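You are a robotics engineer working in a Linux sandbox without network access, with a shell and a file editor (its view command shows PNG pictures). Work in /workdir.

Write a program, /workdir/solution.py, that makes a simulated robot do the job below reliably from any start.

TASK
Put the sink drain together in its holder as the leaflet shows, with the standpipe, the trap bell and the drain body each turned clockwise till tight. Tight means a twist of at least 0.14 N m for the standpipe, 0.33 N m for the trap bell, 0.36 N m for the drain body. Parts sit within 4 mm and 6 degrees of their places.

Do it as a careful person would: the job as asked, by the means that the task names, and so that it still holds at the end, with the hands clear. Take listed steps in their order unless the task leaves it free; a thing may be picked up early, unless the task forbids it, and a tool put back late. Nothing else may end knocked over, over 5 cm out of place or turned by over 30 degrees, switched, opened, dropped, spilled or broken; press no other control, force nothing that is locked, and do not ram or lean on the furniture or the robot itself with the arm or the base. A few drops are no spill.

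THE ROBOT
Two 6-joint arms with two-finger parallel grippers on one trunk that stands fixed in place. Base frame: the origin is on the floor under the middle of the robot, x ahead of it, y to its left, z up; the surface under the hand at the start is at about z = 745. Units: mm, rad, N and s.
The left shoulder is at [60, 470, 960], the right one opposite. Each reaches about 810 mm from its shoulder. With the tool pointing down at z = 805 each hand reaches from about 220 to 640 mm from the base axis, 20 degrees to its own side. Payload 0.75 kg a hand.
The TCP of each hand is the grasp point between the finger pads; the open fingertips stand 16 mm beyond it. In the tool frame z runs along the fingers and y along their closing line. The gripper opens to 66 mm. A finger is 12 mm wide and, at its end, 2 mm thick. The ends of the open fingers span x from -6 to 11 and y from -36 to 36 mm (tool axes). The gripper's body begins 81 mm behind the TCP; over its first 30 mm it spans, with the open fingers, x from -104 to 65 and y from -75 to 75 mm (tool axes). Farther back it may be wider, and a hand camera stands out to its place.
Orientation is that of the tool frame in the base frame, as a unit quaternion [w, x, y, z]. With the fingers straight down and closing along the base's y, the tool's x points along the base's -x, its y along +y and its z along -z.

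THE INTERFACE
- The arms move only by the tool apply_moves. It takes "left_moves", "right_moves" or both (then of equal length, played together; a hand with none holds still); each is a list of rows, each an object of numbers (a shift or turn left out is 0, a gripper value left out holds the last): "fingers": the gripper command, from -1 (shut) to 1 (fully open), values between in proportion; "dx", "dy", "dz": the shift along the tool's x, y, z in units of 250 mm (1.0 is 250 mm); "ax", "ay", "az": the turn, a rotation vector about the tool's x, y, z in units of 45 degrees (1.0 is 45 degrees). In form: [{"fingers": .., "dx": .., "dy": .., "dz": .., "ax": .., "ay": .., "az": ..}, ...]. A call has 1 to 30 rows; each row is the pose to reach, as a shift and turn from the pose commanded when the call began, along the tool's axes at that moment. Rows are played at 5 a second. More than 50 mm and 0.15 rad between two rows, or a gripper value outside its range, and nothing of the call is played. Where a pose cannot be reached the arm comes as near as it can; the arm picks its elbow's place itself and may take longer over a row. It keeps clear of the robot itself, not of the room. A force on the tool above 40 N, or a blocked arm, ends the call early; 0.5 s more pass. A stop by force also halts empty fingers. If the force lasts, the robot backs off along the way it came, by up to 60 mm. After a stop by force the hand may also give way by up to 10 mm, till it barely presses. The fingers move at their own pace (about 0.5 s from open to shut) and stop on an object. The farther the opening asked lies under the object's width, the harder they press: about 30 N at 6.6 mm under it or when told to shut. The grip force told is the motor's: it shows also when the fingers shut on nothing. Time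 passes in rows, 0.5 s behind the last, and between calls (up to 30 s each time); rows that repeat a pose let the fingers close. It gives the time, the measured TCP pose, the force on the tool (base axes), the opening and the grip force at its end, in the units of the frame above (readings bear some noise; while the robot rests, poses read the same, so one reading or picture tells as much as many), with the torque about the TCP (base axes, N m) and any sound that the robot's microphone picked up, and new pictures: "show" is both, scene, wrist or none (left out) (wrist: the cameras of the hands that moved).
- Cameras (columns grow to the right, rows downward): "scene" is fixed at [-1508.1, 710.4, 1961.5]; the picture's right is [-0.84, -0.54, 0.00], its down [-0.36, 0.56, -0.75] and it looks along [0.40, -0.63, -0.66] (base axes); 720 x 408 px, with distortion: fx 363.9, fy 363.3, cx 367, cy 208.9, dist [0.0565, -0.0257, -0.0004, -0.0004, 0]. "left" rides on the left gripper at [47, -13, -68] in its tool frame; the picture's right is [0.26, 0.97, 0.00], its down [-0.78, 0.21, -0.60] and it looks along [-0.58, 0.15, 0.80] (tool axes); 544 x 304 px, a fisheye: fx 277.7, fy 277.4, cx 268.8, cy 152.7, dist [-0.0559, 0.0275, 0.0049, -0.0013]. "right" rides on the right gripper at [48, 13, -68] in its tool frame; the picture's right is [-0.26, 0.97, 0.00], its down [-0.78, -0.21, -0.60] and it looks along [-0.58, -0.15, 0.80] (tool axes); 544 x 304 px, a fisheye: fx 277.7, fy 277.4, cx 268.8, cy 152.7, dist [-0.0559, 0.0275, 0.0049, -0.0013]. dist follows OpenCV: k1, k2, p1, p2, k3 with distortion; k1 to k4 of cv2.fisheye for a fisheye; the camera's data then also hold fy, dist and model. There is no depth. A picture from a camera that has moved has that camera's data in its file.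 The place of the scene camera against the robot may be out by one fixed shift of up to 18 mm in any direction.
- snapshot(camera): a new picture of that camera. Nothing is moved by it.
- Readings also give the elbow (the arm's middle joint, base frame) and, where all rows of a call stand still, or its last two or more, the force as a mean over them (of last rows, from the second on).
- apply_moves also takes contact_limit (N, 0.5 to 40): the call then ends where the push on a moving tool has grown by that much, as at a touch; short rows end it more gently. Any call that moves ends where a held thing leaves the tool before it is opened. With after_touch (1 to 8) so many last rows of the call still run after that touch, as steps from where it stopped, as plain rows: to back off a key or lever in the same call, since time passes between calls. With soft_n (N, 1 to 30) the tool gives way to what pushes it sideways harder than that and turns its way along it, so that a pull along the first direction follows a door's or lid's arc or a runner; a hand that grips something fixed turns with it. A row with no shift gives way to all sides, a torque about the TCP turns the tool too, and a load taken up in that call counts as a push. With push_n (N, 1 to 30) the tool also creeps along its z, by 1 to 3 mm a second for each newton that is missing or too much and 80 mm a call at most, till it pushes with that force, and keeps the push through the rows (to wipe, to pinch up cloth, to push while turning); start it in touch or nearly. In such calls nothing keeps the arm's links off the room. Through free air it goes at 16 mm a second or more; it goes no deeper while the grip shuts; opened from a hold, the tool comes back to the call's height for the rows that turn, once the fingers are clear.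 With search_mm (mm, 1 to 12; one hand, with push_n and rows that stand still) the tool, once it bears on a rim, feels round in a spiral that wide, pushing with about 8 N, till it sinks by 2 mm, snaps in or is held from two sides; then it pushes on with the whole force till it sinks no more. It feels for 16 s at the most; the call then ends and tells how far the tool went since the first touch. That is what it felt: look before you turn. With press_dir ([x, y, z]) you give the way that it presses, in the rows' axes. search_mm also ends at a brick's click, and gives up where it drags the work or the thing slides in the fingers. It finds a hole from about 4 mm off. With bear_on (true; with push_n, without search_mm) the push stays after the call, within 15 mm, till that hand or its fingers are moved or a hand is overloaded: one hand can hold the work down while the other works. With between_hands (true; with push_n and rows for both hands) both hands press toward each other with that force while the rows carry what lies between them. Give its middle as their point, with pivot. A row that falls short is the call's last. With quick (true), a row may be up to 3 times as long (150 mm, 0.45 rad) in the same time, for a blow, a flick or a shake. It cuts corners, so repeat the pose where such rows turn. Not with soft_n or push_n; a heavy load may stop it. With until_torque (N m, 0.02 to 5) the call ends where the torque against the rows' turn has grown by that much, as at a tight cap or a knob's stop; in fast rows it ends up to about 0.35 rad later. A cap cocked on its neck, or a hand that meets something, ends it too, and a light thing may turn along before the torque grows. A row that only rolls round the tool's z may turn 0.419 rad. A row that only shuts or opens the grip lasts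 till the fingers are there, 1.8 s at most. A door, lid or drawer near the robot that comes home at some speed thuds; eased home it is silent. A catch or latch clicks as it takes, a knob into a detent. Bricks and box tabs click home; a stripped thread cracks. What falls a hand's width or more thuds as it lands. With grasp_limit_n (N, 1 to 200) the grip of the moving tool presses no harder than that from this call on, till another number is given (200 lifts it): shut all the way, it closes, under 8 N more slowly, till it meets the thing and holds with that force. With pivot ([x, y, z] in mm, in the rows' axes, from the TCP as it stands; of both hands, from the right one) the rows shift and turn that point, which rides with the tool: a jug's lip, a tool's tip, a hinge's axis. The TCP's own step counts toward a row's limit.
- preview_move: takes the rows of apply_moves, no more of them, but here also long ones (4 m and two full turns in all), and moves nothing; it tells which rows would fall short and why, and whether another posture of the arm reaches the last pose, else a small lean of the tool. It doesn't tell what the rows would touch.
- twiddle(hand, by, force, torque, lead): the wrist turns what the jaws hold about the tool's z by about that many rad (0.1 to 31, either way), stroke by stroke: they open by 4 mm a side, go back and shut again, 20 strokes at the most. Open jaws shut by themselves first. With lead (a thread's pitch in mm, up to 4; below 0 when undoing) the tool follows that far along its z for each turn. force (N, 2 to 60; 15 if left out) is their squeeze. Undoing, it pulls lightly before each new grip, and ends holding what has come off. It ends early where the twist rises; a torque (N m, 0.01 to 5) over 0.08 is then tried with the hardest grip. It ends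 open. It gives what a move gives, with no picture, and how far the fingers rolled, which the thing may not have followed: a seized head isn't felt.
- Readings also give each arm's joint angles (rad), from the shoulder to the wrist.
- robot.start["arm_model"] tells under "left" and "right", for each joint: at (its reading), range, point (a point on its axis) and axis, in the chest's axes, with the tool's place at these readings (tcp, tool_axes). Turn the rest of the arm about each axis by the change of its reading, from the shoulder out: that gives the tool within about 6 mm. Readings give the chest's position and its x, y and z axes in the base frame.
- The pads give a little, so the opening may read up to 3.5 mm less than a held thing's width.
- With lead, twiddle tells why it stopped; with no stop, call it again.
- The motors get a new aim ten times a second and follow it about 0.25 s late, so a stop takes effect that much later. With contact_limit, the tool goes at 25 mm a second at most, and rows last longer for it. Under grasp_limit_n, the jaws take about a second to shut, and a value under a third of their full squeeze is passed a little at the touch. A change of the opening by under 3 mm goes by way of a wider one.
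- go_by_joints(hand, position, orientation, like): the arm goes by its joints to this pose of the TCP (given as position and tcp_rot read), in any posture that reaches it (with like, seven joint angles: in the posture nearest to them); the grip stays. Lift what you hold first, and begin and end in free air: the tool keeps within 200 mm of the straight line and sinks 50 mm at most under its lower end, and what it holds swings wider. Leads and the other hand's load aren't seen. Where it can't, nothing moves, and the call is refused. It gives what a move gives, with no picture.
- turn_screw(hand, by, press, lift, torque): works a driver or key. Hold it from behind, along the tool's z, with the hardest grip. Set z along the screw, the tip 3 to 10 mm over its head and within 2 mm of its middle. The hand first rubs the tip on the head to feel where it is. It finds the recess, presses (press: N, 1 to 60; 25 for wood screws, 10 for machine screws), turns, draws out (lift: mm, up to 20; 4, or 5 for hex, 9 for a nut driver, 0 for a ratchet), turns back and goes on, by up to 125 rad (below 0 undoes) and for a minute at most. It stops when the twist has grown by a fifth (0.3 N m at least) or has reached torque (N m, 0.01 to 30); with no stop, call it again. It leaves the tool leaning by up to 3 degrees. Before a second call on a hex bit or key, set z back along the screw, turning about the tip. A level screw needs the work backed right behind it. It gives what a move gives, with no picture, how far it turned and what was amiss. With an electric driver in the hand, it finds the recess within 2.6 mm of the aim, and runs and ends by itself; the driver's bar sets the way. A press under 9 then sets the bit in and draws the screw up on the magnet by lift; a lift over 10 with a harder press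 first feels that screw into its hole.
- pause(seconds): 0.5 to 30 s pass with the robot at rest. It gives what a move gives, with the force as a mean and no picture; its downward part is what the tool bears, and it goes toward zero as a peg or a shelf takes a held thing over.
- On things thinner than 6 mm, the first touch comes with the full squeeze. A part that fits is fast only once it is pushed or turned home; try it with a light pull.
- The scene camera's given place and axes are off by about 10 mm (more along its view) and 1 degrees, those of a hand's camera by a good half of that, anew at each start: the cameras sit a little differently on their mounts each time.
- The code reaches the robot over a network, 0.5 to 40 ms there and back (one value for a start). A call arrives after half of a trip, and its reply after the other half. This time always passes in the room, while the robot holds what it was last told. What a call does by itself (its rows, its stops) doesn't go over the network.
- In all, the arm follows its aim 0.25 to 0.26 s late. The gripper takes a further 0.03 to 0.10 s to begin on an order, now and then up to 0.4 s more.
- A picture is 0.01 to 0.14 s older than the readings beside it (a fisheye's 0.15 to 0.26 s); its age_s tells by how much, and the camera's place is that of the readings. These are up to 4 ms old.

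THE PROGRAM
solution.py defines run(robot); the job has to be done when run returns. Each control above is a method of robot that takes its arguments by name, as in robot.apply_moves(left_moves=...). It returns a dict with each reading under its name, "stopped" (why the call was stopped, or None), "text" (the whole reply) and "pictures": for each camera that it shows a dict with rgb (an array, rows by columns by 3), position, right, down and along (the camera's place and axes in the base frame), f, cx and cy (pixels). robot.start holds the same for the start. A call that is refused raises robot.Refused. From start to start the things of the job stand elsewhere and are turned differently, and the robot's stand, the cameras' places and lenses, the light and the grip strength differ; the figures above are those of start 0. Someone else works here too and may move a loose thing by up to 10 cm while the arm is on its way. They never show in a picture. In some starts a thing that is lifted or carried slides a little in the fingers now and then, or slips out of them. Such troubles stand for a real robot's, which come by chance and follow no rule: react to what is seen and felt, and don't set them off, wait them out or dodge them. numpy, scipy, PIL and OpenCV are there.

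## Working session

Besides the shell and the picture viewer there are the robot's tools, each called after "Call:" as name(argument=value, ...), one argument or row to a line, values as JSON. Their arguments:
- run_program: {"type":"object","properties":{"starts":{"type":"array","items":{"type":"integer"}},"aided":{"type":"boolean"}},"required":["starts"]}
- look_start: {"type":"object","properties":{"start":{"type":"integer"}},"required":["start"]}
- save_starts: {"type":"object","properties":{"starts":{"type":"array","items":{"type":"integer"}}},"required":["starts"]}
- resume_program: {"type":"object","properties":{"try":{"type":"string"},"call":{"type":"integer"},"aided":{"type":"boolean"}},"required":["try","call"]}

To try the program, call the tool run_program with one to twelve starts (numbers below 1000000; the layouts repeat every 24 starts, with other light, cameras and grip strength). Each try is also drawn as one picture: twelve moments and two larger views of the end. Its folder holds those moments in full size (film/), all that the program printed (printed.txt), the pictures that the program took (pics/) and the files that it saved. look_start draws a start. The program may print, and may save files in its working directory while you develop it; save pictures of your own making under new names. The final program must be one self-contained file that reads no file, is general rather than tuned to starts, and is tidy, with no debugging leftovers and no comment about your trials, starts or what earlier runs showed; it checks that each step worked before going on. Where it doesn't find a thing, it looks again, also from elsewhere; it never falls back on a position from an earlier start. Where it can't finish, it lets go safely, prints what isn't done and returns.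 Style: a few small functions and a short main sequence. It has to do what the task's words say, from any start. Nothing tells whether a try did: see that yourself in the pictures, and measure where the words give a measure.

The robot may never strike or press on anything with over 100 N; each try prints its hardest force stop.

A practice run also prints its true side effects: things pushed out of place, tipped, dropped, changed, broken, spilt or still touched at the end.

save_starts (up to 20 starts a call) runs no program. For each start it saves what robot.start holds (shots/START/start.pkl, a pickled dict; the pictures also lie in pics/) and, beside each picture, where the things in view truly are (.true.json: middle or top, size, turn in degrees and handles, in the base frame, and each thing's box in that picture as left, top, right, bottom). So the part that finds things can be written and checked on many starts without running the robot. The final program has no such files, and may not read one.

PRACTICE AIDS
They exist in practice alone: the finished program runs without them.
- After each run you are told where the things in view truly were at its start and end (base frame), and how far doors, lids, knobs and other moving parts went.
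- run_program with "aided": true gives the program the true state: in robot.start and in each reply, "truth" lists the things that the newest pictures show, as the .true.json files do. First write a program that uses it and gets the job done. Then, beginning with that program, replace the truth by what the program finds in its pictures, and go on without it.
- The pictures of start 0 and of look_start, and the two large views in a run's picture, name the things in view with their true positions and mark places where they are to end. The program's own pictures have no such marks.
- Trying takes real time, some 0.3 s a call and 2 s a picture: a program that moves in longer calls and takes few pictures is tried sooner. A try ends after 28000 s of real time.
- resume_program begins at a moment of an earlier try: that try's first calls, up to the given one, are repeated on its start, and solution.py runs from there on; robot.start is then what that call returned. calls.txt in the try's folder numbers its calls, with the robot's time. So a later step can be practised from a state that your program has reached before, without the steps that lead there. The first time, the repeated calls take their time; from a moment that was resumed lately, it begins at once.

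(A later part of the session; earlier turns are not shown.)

View /workdir/v/a.png

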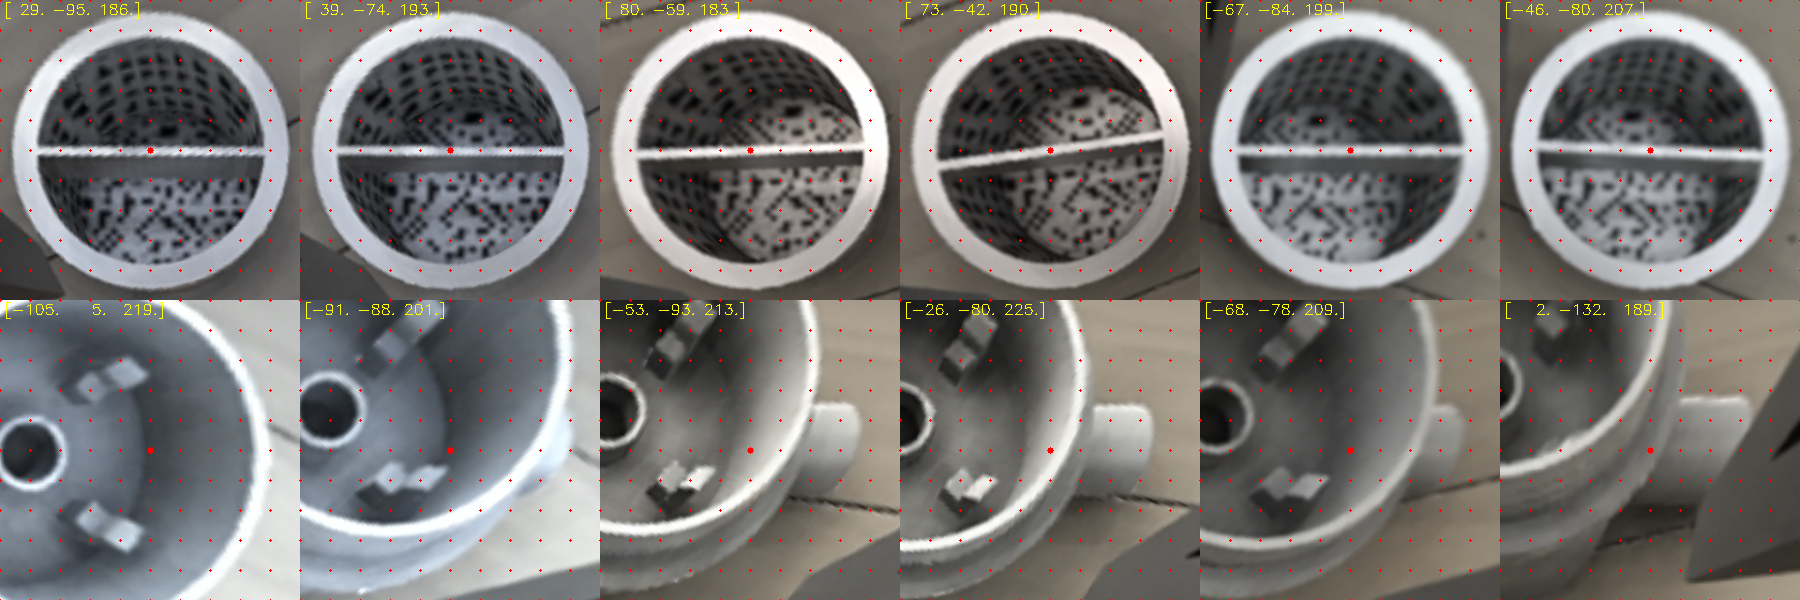

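```bash
cd /workdir; ls; wc -l src/*; cat mk.sh; cat src/a_core.py
```

```text
cam.py
dev.py
err1.py
err2.py
err3.py
exp.py
fing.py
kin.py
lastpics.sh
lib0.py
lib1.py
m.py
m1.py
m2.py
m3.py
m4.py
m5.py
met.pkl
met.py
met1.py
met2.pkl
met2.py
met3.pkl
met3.py
met4.pkl
mk.sh
mont.py
mv.py
pics
runs
shots
solution.py
src
start0
v
  221 src/a_core.py
  214 src/b_vision.py
  103 src/c_calib.py
  121 src/d_plan.py
   45 src/y_dev.py
    7 src/z_log.py
  711 total
#!/bin/bash
cd /workdir; cat src/[a-z]_*.py > dev.py; cat dev.py $1 > solution.py
if [ -n "$2" ]; then python3 -c "print('CKPT=%r'%open('$2','rb').read().hex())" >> solution.py; else echo "CKPT=None" >> solution.py; fi
python3 -c "import solution"
"""Assembles the sink drain in its holder with two soft arms, guided by the hand cameras.

Poses are 4 x 4 matrices in the base frame (mm, rad). A part's frame lies in the middle of its
underside, with z up and x along its spout or bar.
"""
from dataclasses import dataclass, field

import cv2
import numpy as np
from numpy import radians as rad
from numpy.linalg import inv, norm
from scipy.optimize import least_squares
from scipy.spatial.transform import Rotation

TABLE = 745.0


class Failure(Exception):
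    """A step could not be done."""


# ---------------------------------------------------------------- geometry

def rot_z(a):
    return np.array([[np.cos(a), -np.sin(a), 0], [np.sin(a), np.cos(a), 0], [0, 0, 1]])


def rot_y(a):
    return np.array([[np.cos(a), 0, np.sin(a)], [0, 1, 0], [-np.sin(a), 0, np.cos(a)]])


def pose(R=np.eye(3), p=(0, 0, 0)):
    T = np.eye(4)
    T[:3, :3], T[:3, 3] = R, p
    return T


def shift(x=0, y=0, z=0):
    return pose(p=(x, y, z))


def spin(a):
    return pose(rot_z(a))


def from_vec(v):
    """The pose for a shift and a rotation vector."""
    return pose(cv2.Rodrigues(np.array(v[3:], float))[0], v[:3])


def to_vec(T):
    return np.r_[T[:3, 3], Rotation.from_matrix(T[:3, :3]).as_rotvec()]


def apply(T, points):
    return points @ T[:3, :3].T + T[:3, 3]


def wrap(a):
    return (a + np.pi) % (2 * np.pi) - np.pi


def yaw_of(T):
    return np.arctan2(T[1, 0], T[0, 0])


def tilt_of(T):
    return np.arccos(np.clip(T[2, 2], -1, 1))


def leaning(heading, lean):
    """The tool's axes with the fingers down, leaning forward toward the heading."""
    return rot_z(heading) @ rot_y(np.pi - lean)


# ---------------------------------------------------------------- arms

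class Linkage:
    """An arm's kinematics. Its errors: joint offsets, shoulder place, link lengths, camera mount."""
    SPREAD = np.r_[rad([.8, .8, .8, 2.5, 2.5, 2.5]), [1.5, 1.5, 3], [1, 1, 1], [5, 5, 5], rad([.6, .6, .6])]

    def __init__(self, side, errors=np.zeros(18)):
        self.offsets, self.mount = errors[:6], from_vec(errors[12:])
        self.shoulder = [60, 470 if side == 'left' else -470, 960] + errors[6:9]
        self.upper, self.fore, self.hand = [300, 300, 199.7] + errors[9:12]

    def forward(self, q):
        q = q + self.offsets
        upper = rot_z(q[0]) @ rot_y(q[1])
        fore = upper @ rot_y(q[2])
        R = fore @ rot_z(q[3]) @ rot_y(q[4]) @ rot_z(q[5])
        return pose(R, self.shoulder + upper @ [60, 0, self.upper] + fore[:, 2] * self.fore + R[:, 2] * self.hand)

    def inverse(self, T, reach=602):
        """The joint angles for a tool pose, or None if it is out of reach."""
        wrist = T[:3, 3] - self.hand * T[:3, 2] - self.shoulder
        if not 230 < norm(wrist) < reach:
            return None
        upper, crank = np.hypot(60, self.upper), np.arctan2(60, self.upper)
        bend = np.arccos(min(1, (wrist @ wrist - upper ** 2 - self.fore ** 2) / (2 * upper * self.fore)))
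        rise = np.arctan2(norm(wrist[:2]), wrist[2]) - np.angle(upper + self.fore * np.exp(1j * bend))
        waist = np.arctan2(wrist[1], wrist[0])
        M = (rot_z(waist) @ rot_y(rise + bend)).T @ T[:3, :3]
        q = np.array([waist, rise - crank, bend + crank, np.arctan2(M[1, 2], M[0, 2]),
                      np.arccos(M[2, 2]), np.arctan2(M[2, 1], -M[2, 0])]) - self.offsets
        inside = q[1] < 1.15 and abs(q[3]) < 1.7 and .25 < q[4] < 2.1 and abs(q[5]) < 2.85
        return q if inside else None


class Arm:
    """One arm. It keeps track of its command and of how far beyond its goal each joint must be sent."""
    PLAY = np.array([2.5, 18, 6, 3, 3, 3]) * 1e-3  # half the slack that friction gives each joint
    LEVER = np.array([600, 600, 350, 200, 200, 60])

    def __init__(self, robot, side):
        self.robot, self.side = robot, side
        self.nominal = self.model = Linkage(side)
        self.signs = np.array([-1, 1, 1, -1, 1, -1]) if side == 'left' else np.ones(6)
        self.read(robot.start)
        self.camera = inv(self.nominal.forward(self.q)) @ camera_pose(robot.start['pictures'][side])
        self.lead = np.array([-self.PLAY, self.PLAY]) - [0, .028, .006, 0, 0, 0]
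        self.way = np.zeros(6, int)
        self.reset()

    @property
    def tool(self):
        return self.model.forward(self.q)

    def read(self, reply):
        """Takes in a reply; the joint readings are sharpened by the steadier reading of the tool's pose."""
        self.reply, self.width = reply, reply[self.side + '_gripper_width']
        q = np.delete(reply[self.side + '_joint angles'], 2) * self.signs
        turn = Rotation.from_quat(np.roll(reply[self.side + '_tcp_rot'], -1)).as_matrix()
        back = inv(pose(turn, reply[self.side + '_position']))
        miss = [to_vec(back @ self.nominal.forward(q + d)) / [.15, .15, .15, .001, .001, .001]
                for d in np.r_[np.zeros((1, 6)), np.eye(6) * .001]]
        J = (miss[1:] - miss[0]).T
        self.q = q - .001 * np.linalg.solve(J.T @ J + np.eye(6), J.T @ miss[0])

    def reset(self):
        """Makes the command known again, by an absolute move to where the arm stands."""
        self.command = self.q + self.lead.mean(0)
        T = self.nominal.forward(self.command)
        quaternion = np.roll(Rotation.from_matrix(T[:3, :3]).as_quat(), 1)
        self.read(self.robot.go_by_joints(hand=self.side, position=T[:3, 3].tolist(), orientation=quaternion.tolist()))
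        self.goal, self.drifted = self.q, False

    def send(self, commands, width=None, **options):
        """Plays joint commands as rows; tells whether all of them were played."""
        for first in range(0, len(commands), 30):
            back, rows = inv(self.nominal.forward(self.command)), []
            for q in commands[first:first + 30]:
                step = to_vec(back @ self.nominal.forward(q)) / ([250] * 3 + [np.pi / 4] * 3)
                rows.append(dict(zip(('dx', 'dy', 'dz', 'ax', 'ay', 'az'), step.tolist())))
                if width is not None:
                    rows[-1]['fingers'] = min(1.0, width / 33 - 1)
            self.read(self.robot.apply_moves(**{self.side + '_moves': rows}, **options))
            self.command = q
            if self.reply['stopped'] or 'out of reach' in self.reply['text']:
                log('cut short', self.side, self.reply['stopped'], [k for k in self.reply['text'].split('\n') if 'reach' in k])
                self.command, self.goal, self.drifted = self.q, self.q, True
                return False
        return True

    def follow(self, goals, free=True, width=None, hold=2, **options):
        """Moves through joint goals, leading each joint by its friction. In free air it learns that lead."""
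        before, commands, joints = self.q, [], np.arange(6)
        for q in goals:
            step = (q - self.goal) * self.LEVER
            self.way = np.where(abs(step) > .2, step > 0, self.way)
            commands.append(q + self.lead[self.way, joints])
            self.goal = np.where(abs(step) > .2, q, self.goal)
        rest = [self.goal + self.lead.mean(0)] if free else []  # with no load on their friction, joints don't creep
        done = self.send(commands + commands[-1:] * hold + rest, width, **options)
        if done and free:
            lead, slid = commands[-1] - self.q, abs(self.q - before) > .0015
            beyond = (lead - self.lead[self.way, joints]) * (2 * self.way - 1) > 0
            self.lead[self.way, joints] = np.where(slid | beyond, lead, self.lead[self.way, joints])
            far = abs(self.q - before) > .06
            self.lead[1 - self.way, joints] = np.where(far, lead - 1.7 * self.PLAY * (2 * self.way - 1),
                                                       self.lead[1 - self.way, joints])
            self.goal = self.q
        return done

    def solve(self, T):
        q = self.model.inverse(T, 604.5)
        if q is None:
            raise Failure(f'the {self.side} arm cannot reach {T[:3, 3].round()}')
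        return q

    def swing(self, T, **options):
        """Goes to a pose with all joints turning evenly."""
        start, end = self.goal, self.solve(T)
        way = [self.nominal.forward(q) for q in np.linspace(start, end, 9)]
        steps = [to_vec(inv(a) @ b) for a, b in zip(way, way[1:])]
        count = int(8 * max(max(norm(v[:3]) / 25, norm(v[3:]) / .09) for v in steps)) + 1
        return self.follow(np.linspace(start, end, count + 1)[1:], **options)

    def line(self, T, step=12, **options):
        """Goes to a pose in a straight line, by so many mm a row."""
        start = self.model.forward(self.goal)
        v = to_vec(inv(start) @ T)
        count = int(max(norm(v[:3]) / step, norm(v[3:]) / .08)) + 1
        return self.follow([self.solve(start @ from_vec(v * (k + 1) / count)) for k in range(count)], **options)

    def settle(self, T, tolerance=.8):
        """Corrects the command in free air till the tool stands at the pose."""
        for _ in range(6):
            miss = to_vec(inv(T) @ self.tool)
            if norm(miss[:3]) < tolerance and norm(miss[3:]) < .012 * tolerance:
                break
            self.follow([self.solve(T)])

    def fingers(self, width, **options):
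        self.send([self.command] * 3, width, **options)

    def look(self):
        self.send([self.command], show='wrist')
        return View(self, self.reply['pictures'][self.side])
```

```bash
cd /workdir; cat src/b_vision.py; cat src/c_calib.py
```

```text
# ---------------------------------------------------------------- shapes

def arc(r, z, count=40, gap=0.0):
    """Points and tangents of a level circle that leaves a gap about its x axis."""
    a = gap + (2 * np.pi - 2 * gap) * (np.arange(count) + .5) / count
    return np.c_[r * np.cos(a), r * np.sin(a), z + 0 * a, -np.sin(a), np.cos(a), 0 * a]


def line(a, b, count=8):
    a, b = np.array(a, float), np.array(b, float)
    return np.c_[a + np.outer((np.arange(count) + .5) / count, b - a), np.tile((b - a) / norm(b - a), (count, 1))]


def flanks(r, low, high, eye, count=7):
    """The two outlines of an upright cylinder."""
    toward, half = np.arctan2(eye[1], eye[0]), np.arccos(min(1, r / norm(eye[:2])))
    return np.vstack([line([r * np.cos(a), r * np.sin(a), low], [r * np.cos(a), r * np.sin(a), high], count)
                      for a in (toward - half, toward + half)])


def disc(r, low, high, eye, count=40):
    """The outline of a thin disc; of a hole in it, with low and high swapped."""
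    edge = arc(r, high, count)
    edge[edge[:, :2] @ eye[:2] > r * r, 2] = low
    return edge


def holder_edges(eye):
    corners = np.array([(78, 68), (-78, 68), (-78, -68), (78, -68)])
    sides = list(zip(corners, np.roll(corners, 1, 0)))
    return ([line([*a, 10.7], [*b, 10.7], 16) for a, b in sides]
            + [line([*a, 0], [*b, 0], 12) for a, b in sides if (a + b) @ (2 * eye[:2] - a - b) > 6000]
            + [line([47, y, 33.5], [59, y, 33.5], 3) for y in (-14.6, 14.6)]
            + [arc(62, 33.5, 48, .3), arc(48, 33.5, 40, .4), arc(62, 10.7, 32, .4), arc(48, 11, 24, .5),
               flanks(62, 11, 33, eye, 3)])


def cup_edges(eye):
    return [arc(45, 66), arc(42, 66), arc(54.2, 50), arc(10.9, 41, 12), arc(8.6, 41, 12), arc(45.8, 0, 30, .6),
            flanks(45.8, 2, 46, eye)]


def pipe_edges(eye):
    return [arc(16.3, 44, 24), arc(12.2, 44, 20), arc(16.2, 0, 24), flanks(16.2, 0, 44, eye)]


def bell_edges(eye):
    return [arc(28.4, 43.3, 36), arc(28.4, 0, 36), flanks(28.4, 0, 43, eye)]


def gasket_edges(eye):
    return [disc(54.3, 0, 5, eye, 48), disc(46.9, 5, 0, eye, 48)]


def body_edges(eye):
    return [arc(60, 95, 48), arc(48.4, 95), arc(54.9, 0), arc(54.9, 14.6, 30), flanks(46.2, 20, 80, eye, 10)]


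def basket_edges(eye):
    return [arc(46.1, 36, 44), arc(37.7, 36)]


def guard_edges(eye):
    return [disc(45.3, 0, 7.3, eye, 56), arc(9.3, 27, 12)]


@dataclass(eq=False)
class Thing:
    name: str
    edges: callable  # the edges that an eye in the thing's frame may see
    tubes: list  # its solid, as (inner radius, outer radius, bottom, top)
    grip: tuple = None  # distance from its axis, height, place along the finger, width there, jaws' opening
    seat: float = 0  # its height over the table once it is in place
    pose: np.ndarray = None

    def hides(self, points, eye, margin=-.5):
        """Which points it hides from the eye, all in its own frame."""
        ray, hidden = eye - points, np.zeros(len(points), bool)
        nearest = -(points[:, :2] * ray[:, :2]).sum(1) / (ray[:, :2] ** 2).sum(1)
        for inner, outer, low, high in self.tubes:
            ends = np.sort(np.clip(([[low + .3], [high - .3]] - points[:, 2]) / ray[:, 2], 0, 1), 0)
            r = [norm(points[:, :2] + t[:, None] * ray[:, :2], axis=1) for t in (*ends, np.clip(nearest, *ends))]
            hidden |= (ends[1] > ends[0]) & (r[2] < outer + margin) & (np.maximum(r[0], r[1]) > inner - margin)
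        return hidden


def make_things():
    return [Thing('holder', holder_edges, [(48, 62, 10, 33.5)]),
            Thing('trap cup', cup_edges, [(42, 45.5, 0, 66), (42, 54.2, 46, 50), (0, 43, 0, 30)],
                  (43.5, 61, 9, 4, 22), 12),
            Thing('standpipe', pipe_edges, [(0, 16.2, 0, 44)], (0, 35, 5, 32, 50), 48),
            Thing('trap bell', bell_edges, [(0, 28.4, 0, 43.3)], (0, 36, 8, 57, 66), 50),
            Thing('gasket', gasket_edges, [(47, 54.3, 0, 5)], (50.6, 4, 12, 7, 24), 60),
            Thing('drain body', body_edges, [(48.4, 60, 92, 95), (0, 46.2, 0, 92), (0, 54.9, 0, 14.6)],
                  (54, 93, 8, 12, 30), 65),
            Thing('strainer basket', basket_edges, [(0, 38, 0, 34)], (0, 29, 7, 2, 22), 115),
            Thing('splash guard', guard_edges, [(0, 9.3, 7, 27), (0, 45, 0, 7)], (0, 20, 9, 18, 40), 152)]


# ---------------------------------------------------------------- seeing

FINGER = np.array([(x, y, z) for z, back, front, thick in ((16.5, -3, 9, 2.5), (-42, -12, 25, 22), (-56, -15, 33, 30))
                   for x in (back, front) for y in (0, thick)])


def camera_pose(picture):
    axes = np.array([picture['right'], picture['down'], picture['along']]).T
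    return pose(Rotation.from_matrix(axes).as_matrix(), picture['position'])


def sample(image, pixels):
    flat = pixels.astype(np.float32).reshape(len(pixels), -1, 2)
    values = cv2.remap(image, flat, None, cv2.INTER_LINEAR)
    return values.reshape(pixels.shape[:-1] + image.shape[2:])


class View:
    """A hand camera's picture, with the posture that it was taken in."""

    def __init__(self, arm, picture):
        self.arm, self.q, self.width, self.lens = arm, arm.q, arm.width, picture
        self.image = picture['rgb'].astype(np.float32)
        self.place()
        self.free = np.zeros(self.image.shape[:2], np.uint8)
        self.free[3:-3, 22:-22] = 1
        self.cover(arm.tool, arm.width)

    def place(self):
        self.camera = self.arm.model.forward(self.q) @ self.arm.camera @ self.arm.model.mount

    def cover(self, tool, width):
        """Marks where the fingers of a hand block the picture."""
        for side in (1, -1):
            corners = apply(tool, (FINGER + [0, width / 2, 0]) * [1, side, 1])
            points = np.linspace(corners[:, None], corners[None], 6).reshape(-1, 3)
            hull = cv2.convexHull(self.project(points).astype(np.int32))
            cv2.fillConvexPoly(self.free, hull, 0)
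            cv2.polylines(self.free, [hull], True, 0, 8 if self.arm.model is not self.arm.nominal else 36)

    def project(self, points):
        p, lens = apply(inv(self.camera), points), self.lens
        r = np.hypot(p[..., 0], p[..., 1]) + 1e-9
        angle = np.arctan2(r, p[..., 2])
        scale = angle * np.polyval([*lens['dist'][::-1], 1], angle ** 2) / r
        return p[..., :2] * scale[..., None] * [lens['f'], lens['fy']] + [lens['cx'], lens['cy']]

    def sees(self, pixels):
        return sample(self.free, pixels) > 0

    def outline(self, thing, T, others=()):
        """The points of the thing's edges that nothing hides, in its frame, and their normals in the picture."""
        eye = (inv(T) @ self.camera)[:3, 3]
        edges = np.vstack(thing.edges(eye))
        edges = edges[~thing.hides(edges[:, :3], eye)]
        for other in others:
            if other is not thing:
                back = inv(other.pose)
                edges = edges[~other.hides(apply(back @ T, edges[:, :3]), (back @ self.camera)[:3, 3], 1.5)]
        along = self.project(apply(T, edges[:, :3] + .1 * edges[:, 3:])) - self.project(apply(T, edges[:, :3]))
        return edges[:, :3], along[:, ::-1] * [1, -1] / (norm(along, axis=1)[:, None] + 1e-9)

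    def snap(self, pixels, normals, span):
        """The best edge within a span along each normal: its offset and how clear it is (0 to 1)."""
        s = np.arange(-span - 1, span + 1.1, .5)
        across = normals[:, None, None, ::-1] * [1, -1] * np.array([-1.5, 0, 1.5])[:, None]
        colours = sample(self.image, pixels[:, None, None] + s[:, None, None] * normals[:, None, None] + across).mean(2)
        g = norm(colours[:, 2:] - colours[:, :-2], axis=2)
        peaks = (g[:, 1:-1] >= g[:, 2:]) & (g[:, 1:-1] > g[:, :-2])
        best = (peaks * np.sqrt(g[:, 1:-1]) * np.exp(-(s[2:-2] / span) ** 2)).argmax(1)
        a, b, c = (g[np.arange(len(g)), best + k] for k in range(3))
        offset = s[best + 2] + np.clip(.25 * (a - c) / np.minimum(a - 2 * b + c, -1e-6), -.5, .5)
        return offset, np.clip((b - 1.5) / 6, 0, 1) * peaks.any(1)

    def agreement(self, pixels, normals, blur=1.5):
        """How well the picture's edges run along the given ones at each pixel (-1 to 1)."""
        smooth = cv2.GaussianBlur(self.image, (0, 0), blur)
        gx, gy = (sample(cv2.Sobel(smooth, -1, *order) / 8, pixels) for order in ((1, 0), (0, 1)))
        nx, ny = normals[..., :1], normals[..., 1:]
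        on, off = norm(gx * nx + gy * ny, axis=-1), norm(gy * nx - gx * ny, axis=-1)
        return (on - 1.5 * off) / (on + 1.5 * off + 6 / blur) * self.sees(pixels)


@dataclass
class Fit:
    pose: np.ndarray
    information: np.ndarray  # of a small shift and turn in the thing's frame
    quality: float  # the share of its visible outline that lies on edges
    count: int


def fit(thing, T, views, spread, others=(), spans=(6, 4, 3, 2, 2)):
    """Pulls a thing's outline onto the pictures' edges, starting at a pose that is off by about the spread."""
    start, prior = T, np.diag(1 / np.square(spread))
    nudges = [from_vec(v) for v in np.diag([.1, .1, .1, .001, .001, .001])]
    for span in spans:
        rows = [np.zeros((0, 8))]
        for view in views:
            points, normals = view.outline(thing, T, others)
            pixels = view.project(apply(T, points))
            seen = view.sees(pixels) if len(points) else np.zeros(0, bool)
            if seen.any():
                points, normals, pixels = points[seen], normals[seen], pixels[seen]
                J = [((view.project(apply(T @ N, points)) - pixels) * normals).sum(1) for N in nudges]
                rows.append(np.c_[np.transpose(J) / [.1, .1, .1, .001, .001, .001], *view.snap(pixels, normals, span)])
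        rows = np.vstack(rows)
        J, offset, clear, step = rows[:, :6], rows[:, 6], rows[:, 7], np.zeros(6)
        for scale in (.7, .5, .35):
            weight = clear / (1 + ((offset - J @ step) / (scale * span)) ** 2) ** 2
            information = J.T * weight @ J
            step = np.linalg.solve(information + prior, J.T * weight @ offset - prior @ to_vec(inv(start) @ T))
        T = T @ from_vec(step)
    return Fit(T, information, (clear * (abs(offset - J @ step) < .9)).sum() / max(len(J), 1), len(J))


# ---------------------------------------------------------------- calibration

def viewpoint(arm, target, distance, swing=0.0, lean=0.0, roll=0.0):
    """A reachable tool pose that shows the target just ahead of the fingertips, leaning no less than asked."""
    heading = np.arctan2(*(target - arm.model.shoulder)[1::-1]) + swing
    for extra in rad([0, 5, 10, 15, 20, 25, 30, 35, 40, 45, 50, -5, -10, -15, -20, -25, -30]):
        R = leaning(heading, lean + extra) @ rot_z(roll)
        T = pose(R, target - R @ ([48, 0, -68] + distance * np.array([-.47, 0, .88])))
        if arm.model.inverse(T, 595) is not None:
            return T
    return None


def spot_holder(view, holder, guess, reach):
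    """Searches round a guess for the wooden holder and fits its pose as this view sees it."""
    grid = np.mgrid[-reach:reach + 1:4, -reach:reach + 1:4, 0:1].reshape(3, -1).T
    ring = view.project(apply(guess, arc(55, 33.5, 16, .5)[:, :3]) + grid[:, None])
    r, g, b = np.moveaxis(sample(view.image, ring), -1, 0)
    wooden = ((r > 1.35 * b + 10) & (g > 1.15 * b) & (r > .98 * g)).mean(1)
    fits = []
    grid = grid[wooden > max(.4, wooden.max() - .3)]
    if len(grid):
        points, normals = view.outline(holder, shift(*grid.mean(0)) @ guess)
        for height in (-15, 0, 15):
            middle = guess[:3, 3] + grid
            toward = view.camera[:3, 3] - middle
            moves = grid + toward * height / toward[:, 2:]
            score = view.agreement(view.project(apply(guess, points) + moves[:, None]), normals, 2).mean(1)
            T = shift(*moves[score.argmax()]) @ guess
            fits.append(fit(holder, T, [view], [30, 30, 30, .1, .1, .1], spans=(10, 8, 6, 5, 4, 3, 3, 2, 2)))
    good = [f for f in fits if f.count > 90 and f.quality > .65]
    return max(good, key=lambda f: f.quality, default=None)


class Calibration:
    """Finds the holder's place and both arms' errors from views of the holder."""
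    SLACK = np.diag(np.square([.4, .4, .4, .002, .002, .002]))

    def __init__(self, arms, holder):
        self.arms, self.holder, self.sightings = arms, holder, []
        self.state = np.zeros(39)

    def unpack(self, state):
        models = {arm: Linkage(arm.side, errors * Linkage.SPREAD) for arm, errors in zip(self.arms, state[3:].reshape(2, 18))}
        return models, shift(490 + 100 * state[0], 100 * state[1], TABLE) @ spin(.2 * state[2] - np.pi / 2)

    def misses(self, state):
        models, holder = self.unpack(state)
        misses = [state]
        for view, seen, weight in self.sightings:
            model = models[view.arm]
            misses.append(weight @ to_vec(inv(model.forward(view.q) @ view.arm.camera @ model.mount @ seen) @ holder))
        return np.concatenate(misses)

    def add(self, view, found):
        weight = np.linalg.cholesky(inv(2 * inv(found.information) + self.SLACK)).T
        self.sightings.append((view, inv(view.camera) @ found.pose, weight))
        self.state = least_squares(self.misses, self.state, loss='soft_l1', f_scale=2, max_nfev=12).x
        models, self.holder.pose = self.unpack(self.state)
        view.arm.model = models[view.arm]
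        for arm in self.arms:
            if arm.model is not arm.nominal:
                arm.model = models[arm]


VIEWPOINTS = [(300, 0, 5, 0), (250, 0, 30, 0), (230, -30, 15, 30), (200, 30, 25, -35), (190, -25, 38, -25),
              (200, 25, 38, 30), (190, 0, 5, 60), (190, 0, 5, -60), (175, -35, 25, 0), (175, 35, 25, 0)]


def park(arm):
    if arm.tool[2, 3] < 960:
        arm.line(shift(z=965 - arm.tool[2, 3]) @ arm.tool) if arm.model.inverse(shift(z=965 - arm.tool[2, 3]) @ arm.tool) is not None else None
    side = np.sign(arm.model.shoulder[1])
    arm.swing(pose(leaning(-side * .35, 0), [340, side * 370, 1000]))


def calibrate(arms, holder):
    calibration, views = Calibration(arms, holder), []
    for arm in arms:
        park(arm)
    for arm in arms:
        count = 0
        for distance, *angles in VIEWPOINTS:
            guess = calibration.unpack(calibration.state)[1]
            T = viewpoint(arm, guess[:3, 3] + [0, 0, 20], distance, *rad(angles))
            if T is None or (holder.pose is None and distance < 230):
                continue
            arm.swing(T, width=66)
            views.append(arm.look())
            found = spot_holder(views[-1], holder, guess, 160 if holder.pose is None else 70 if count < 2 else 20)
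            log('holder', arm.side, T[:3, 3], found and (found.quality, found.count, to_vec(inv(guess) @ found.pose) * [1, 1, 1, 57, 57, 57]))
            if found:
                calibration.add(views[-1], found)
                count += 1
        park(arm)
        if count < 5:
            raise Failure(f'the {arm.side} hand does not find the holder')
    for view in views:
        view.place()
    log('calib', holder.pose[:3, 3], np.degrees(yaw_of(holder.pose)), calibration.state[3:].reshape(2, 18), np.std(calibration.misses(calibration.state)[39:]))
    return views
```

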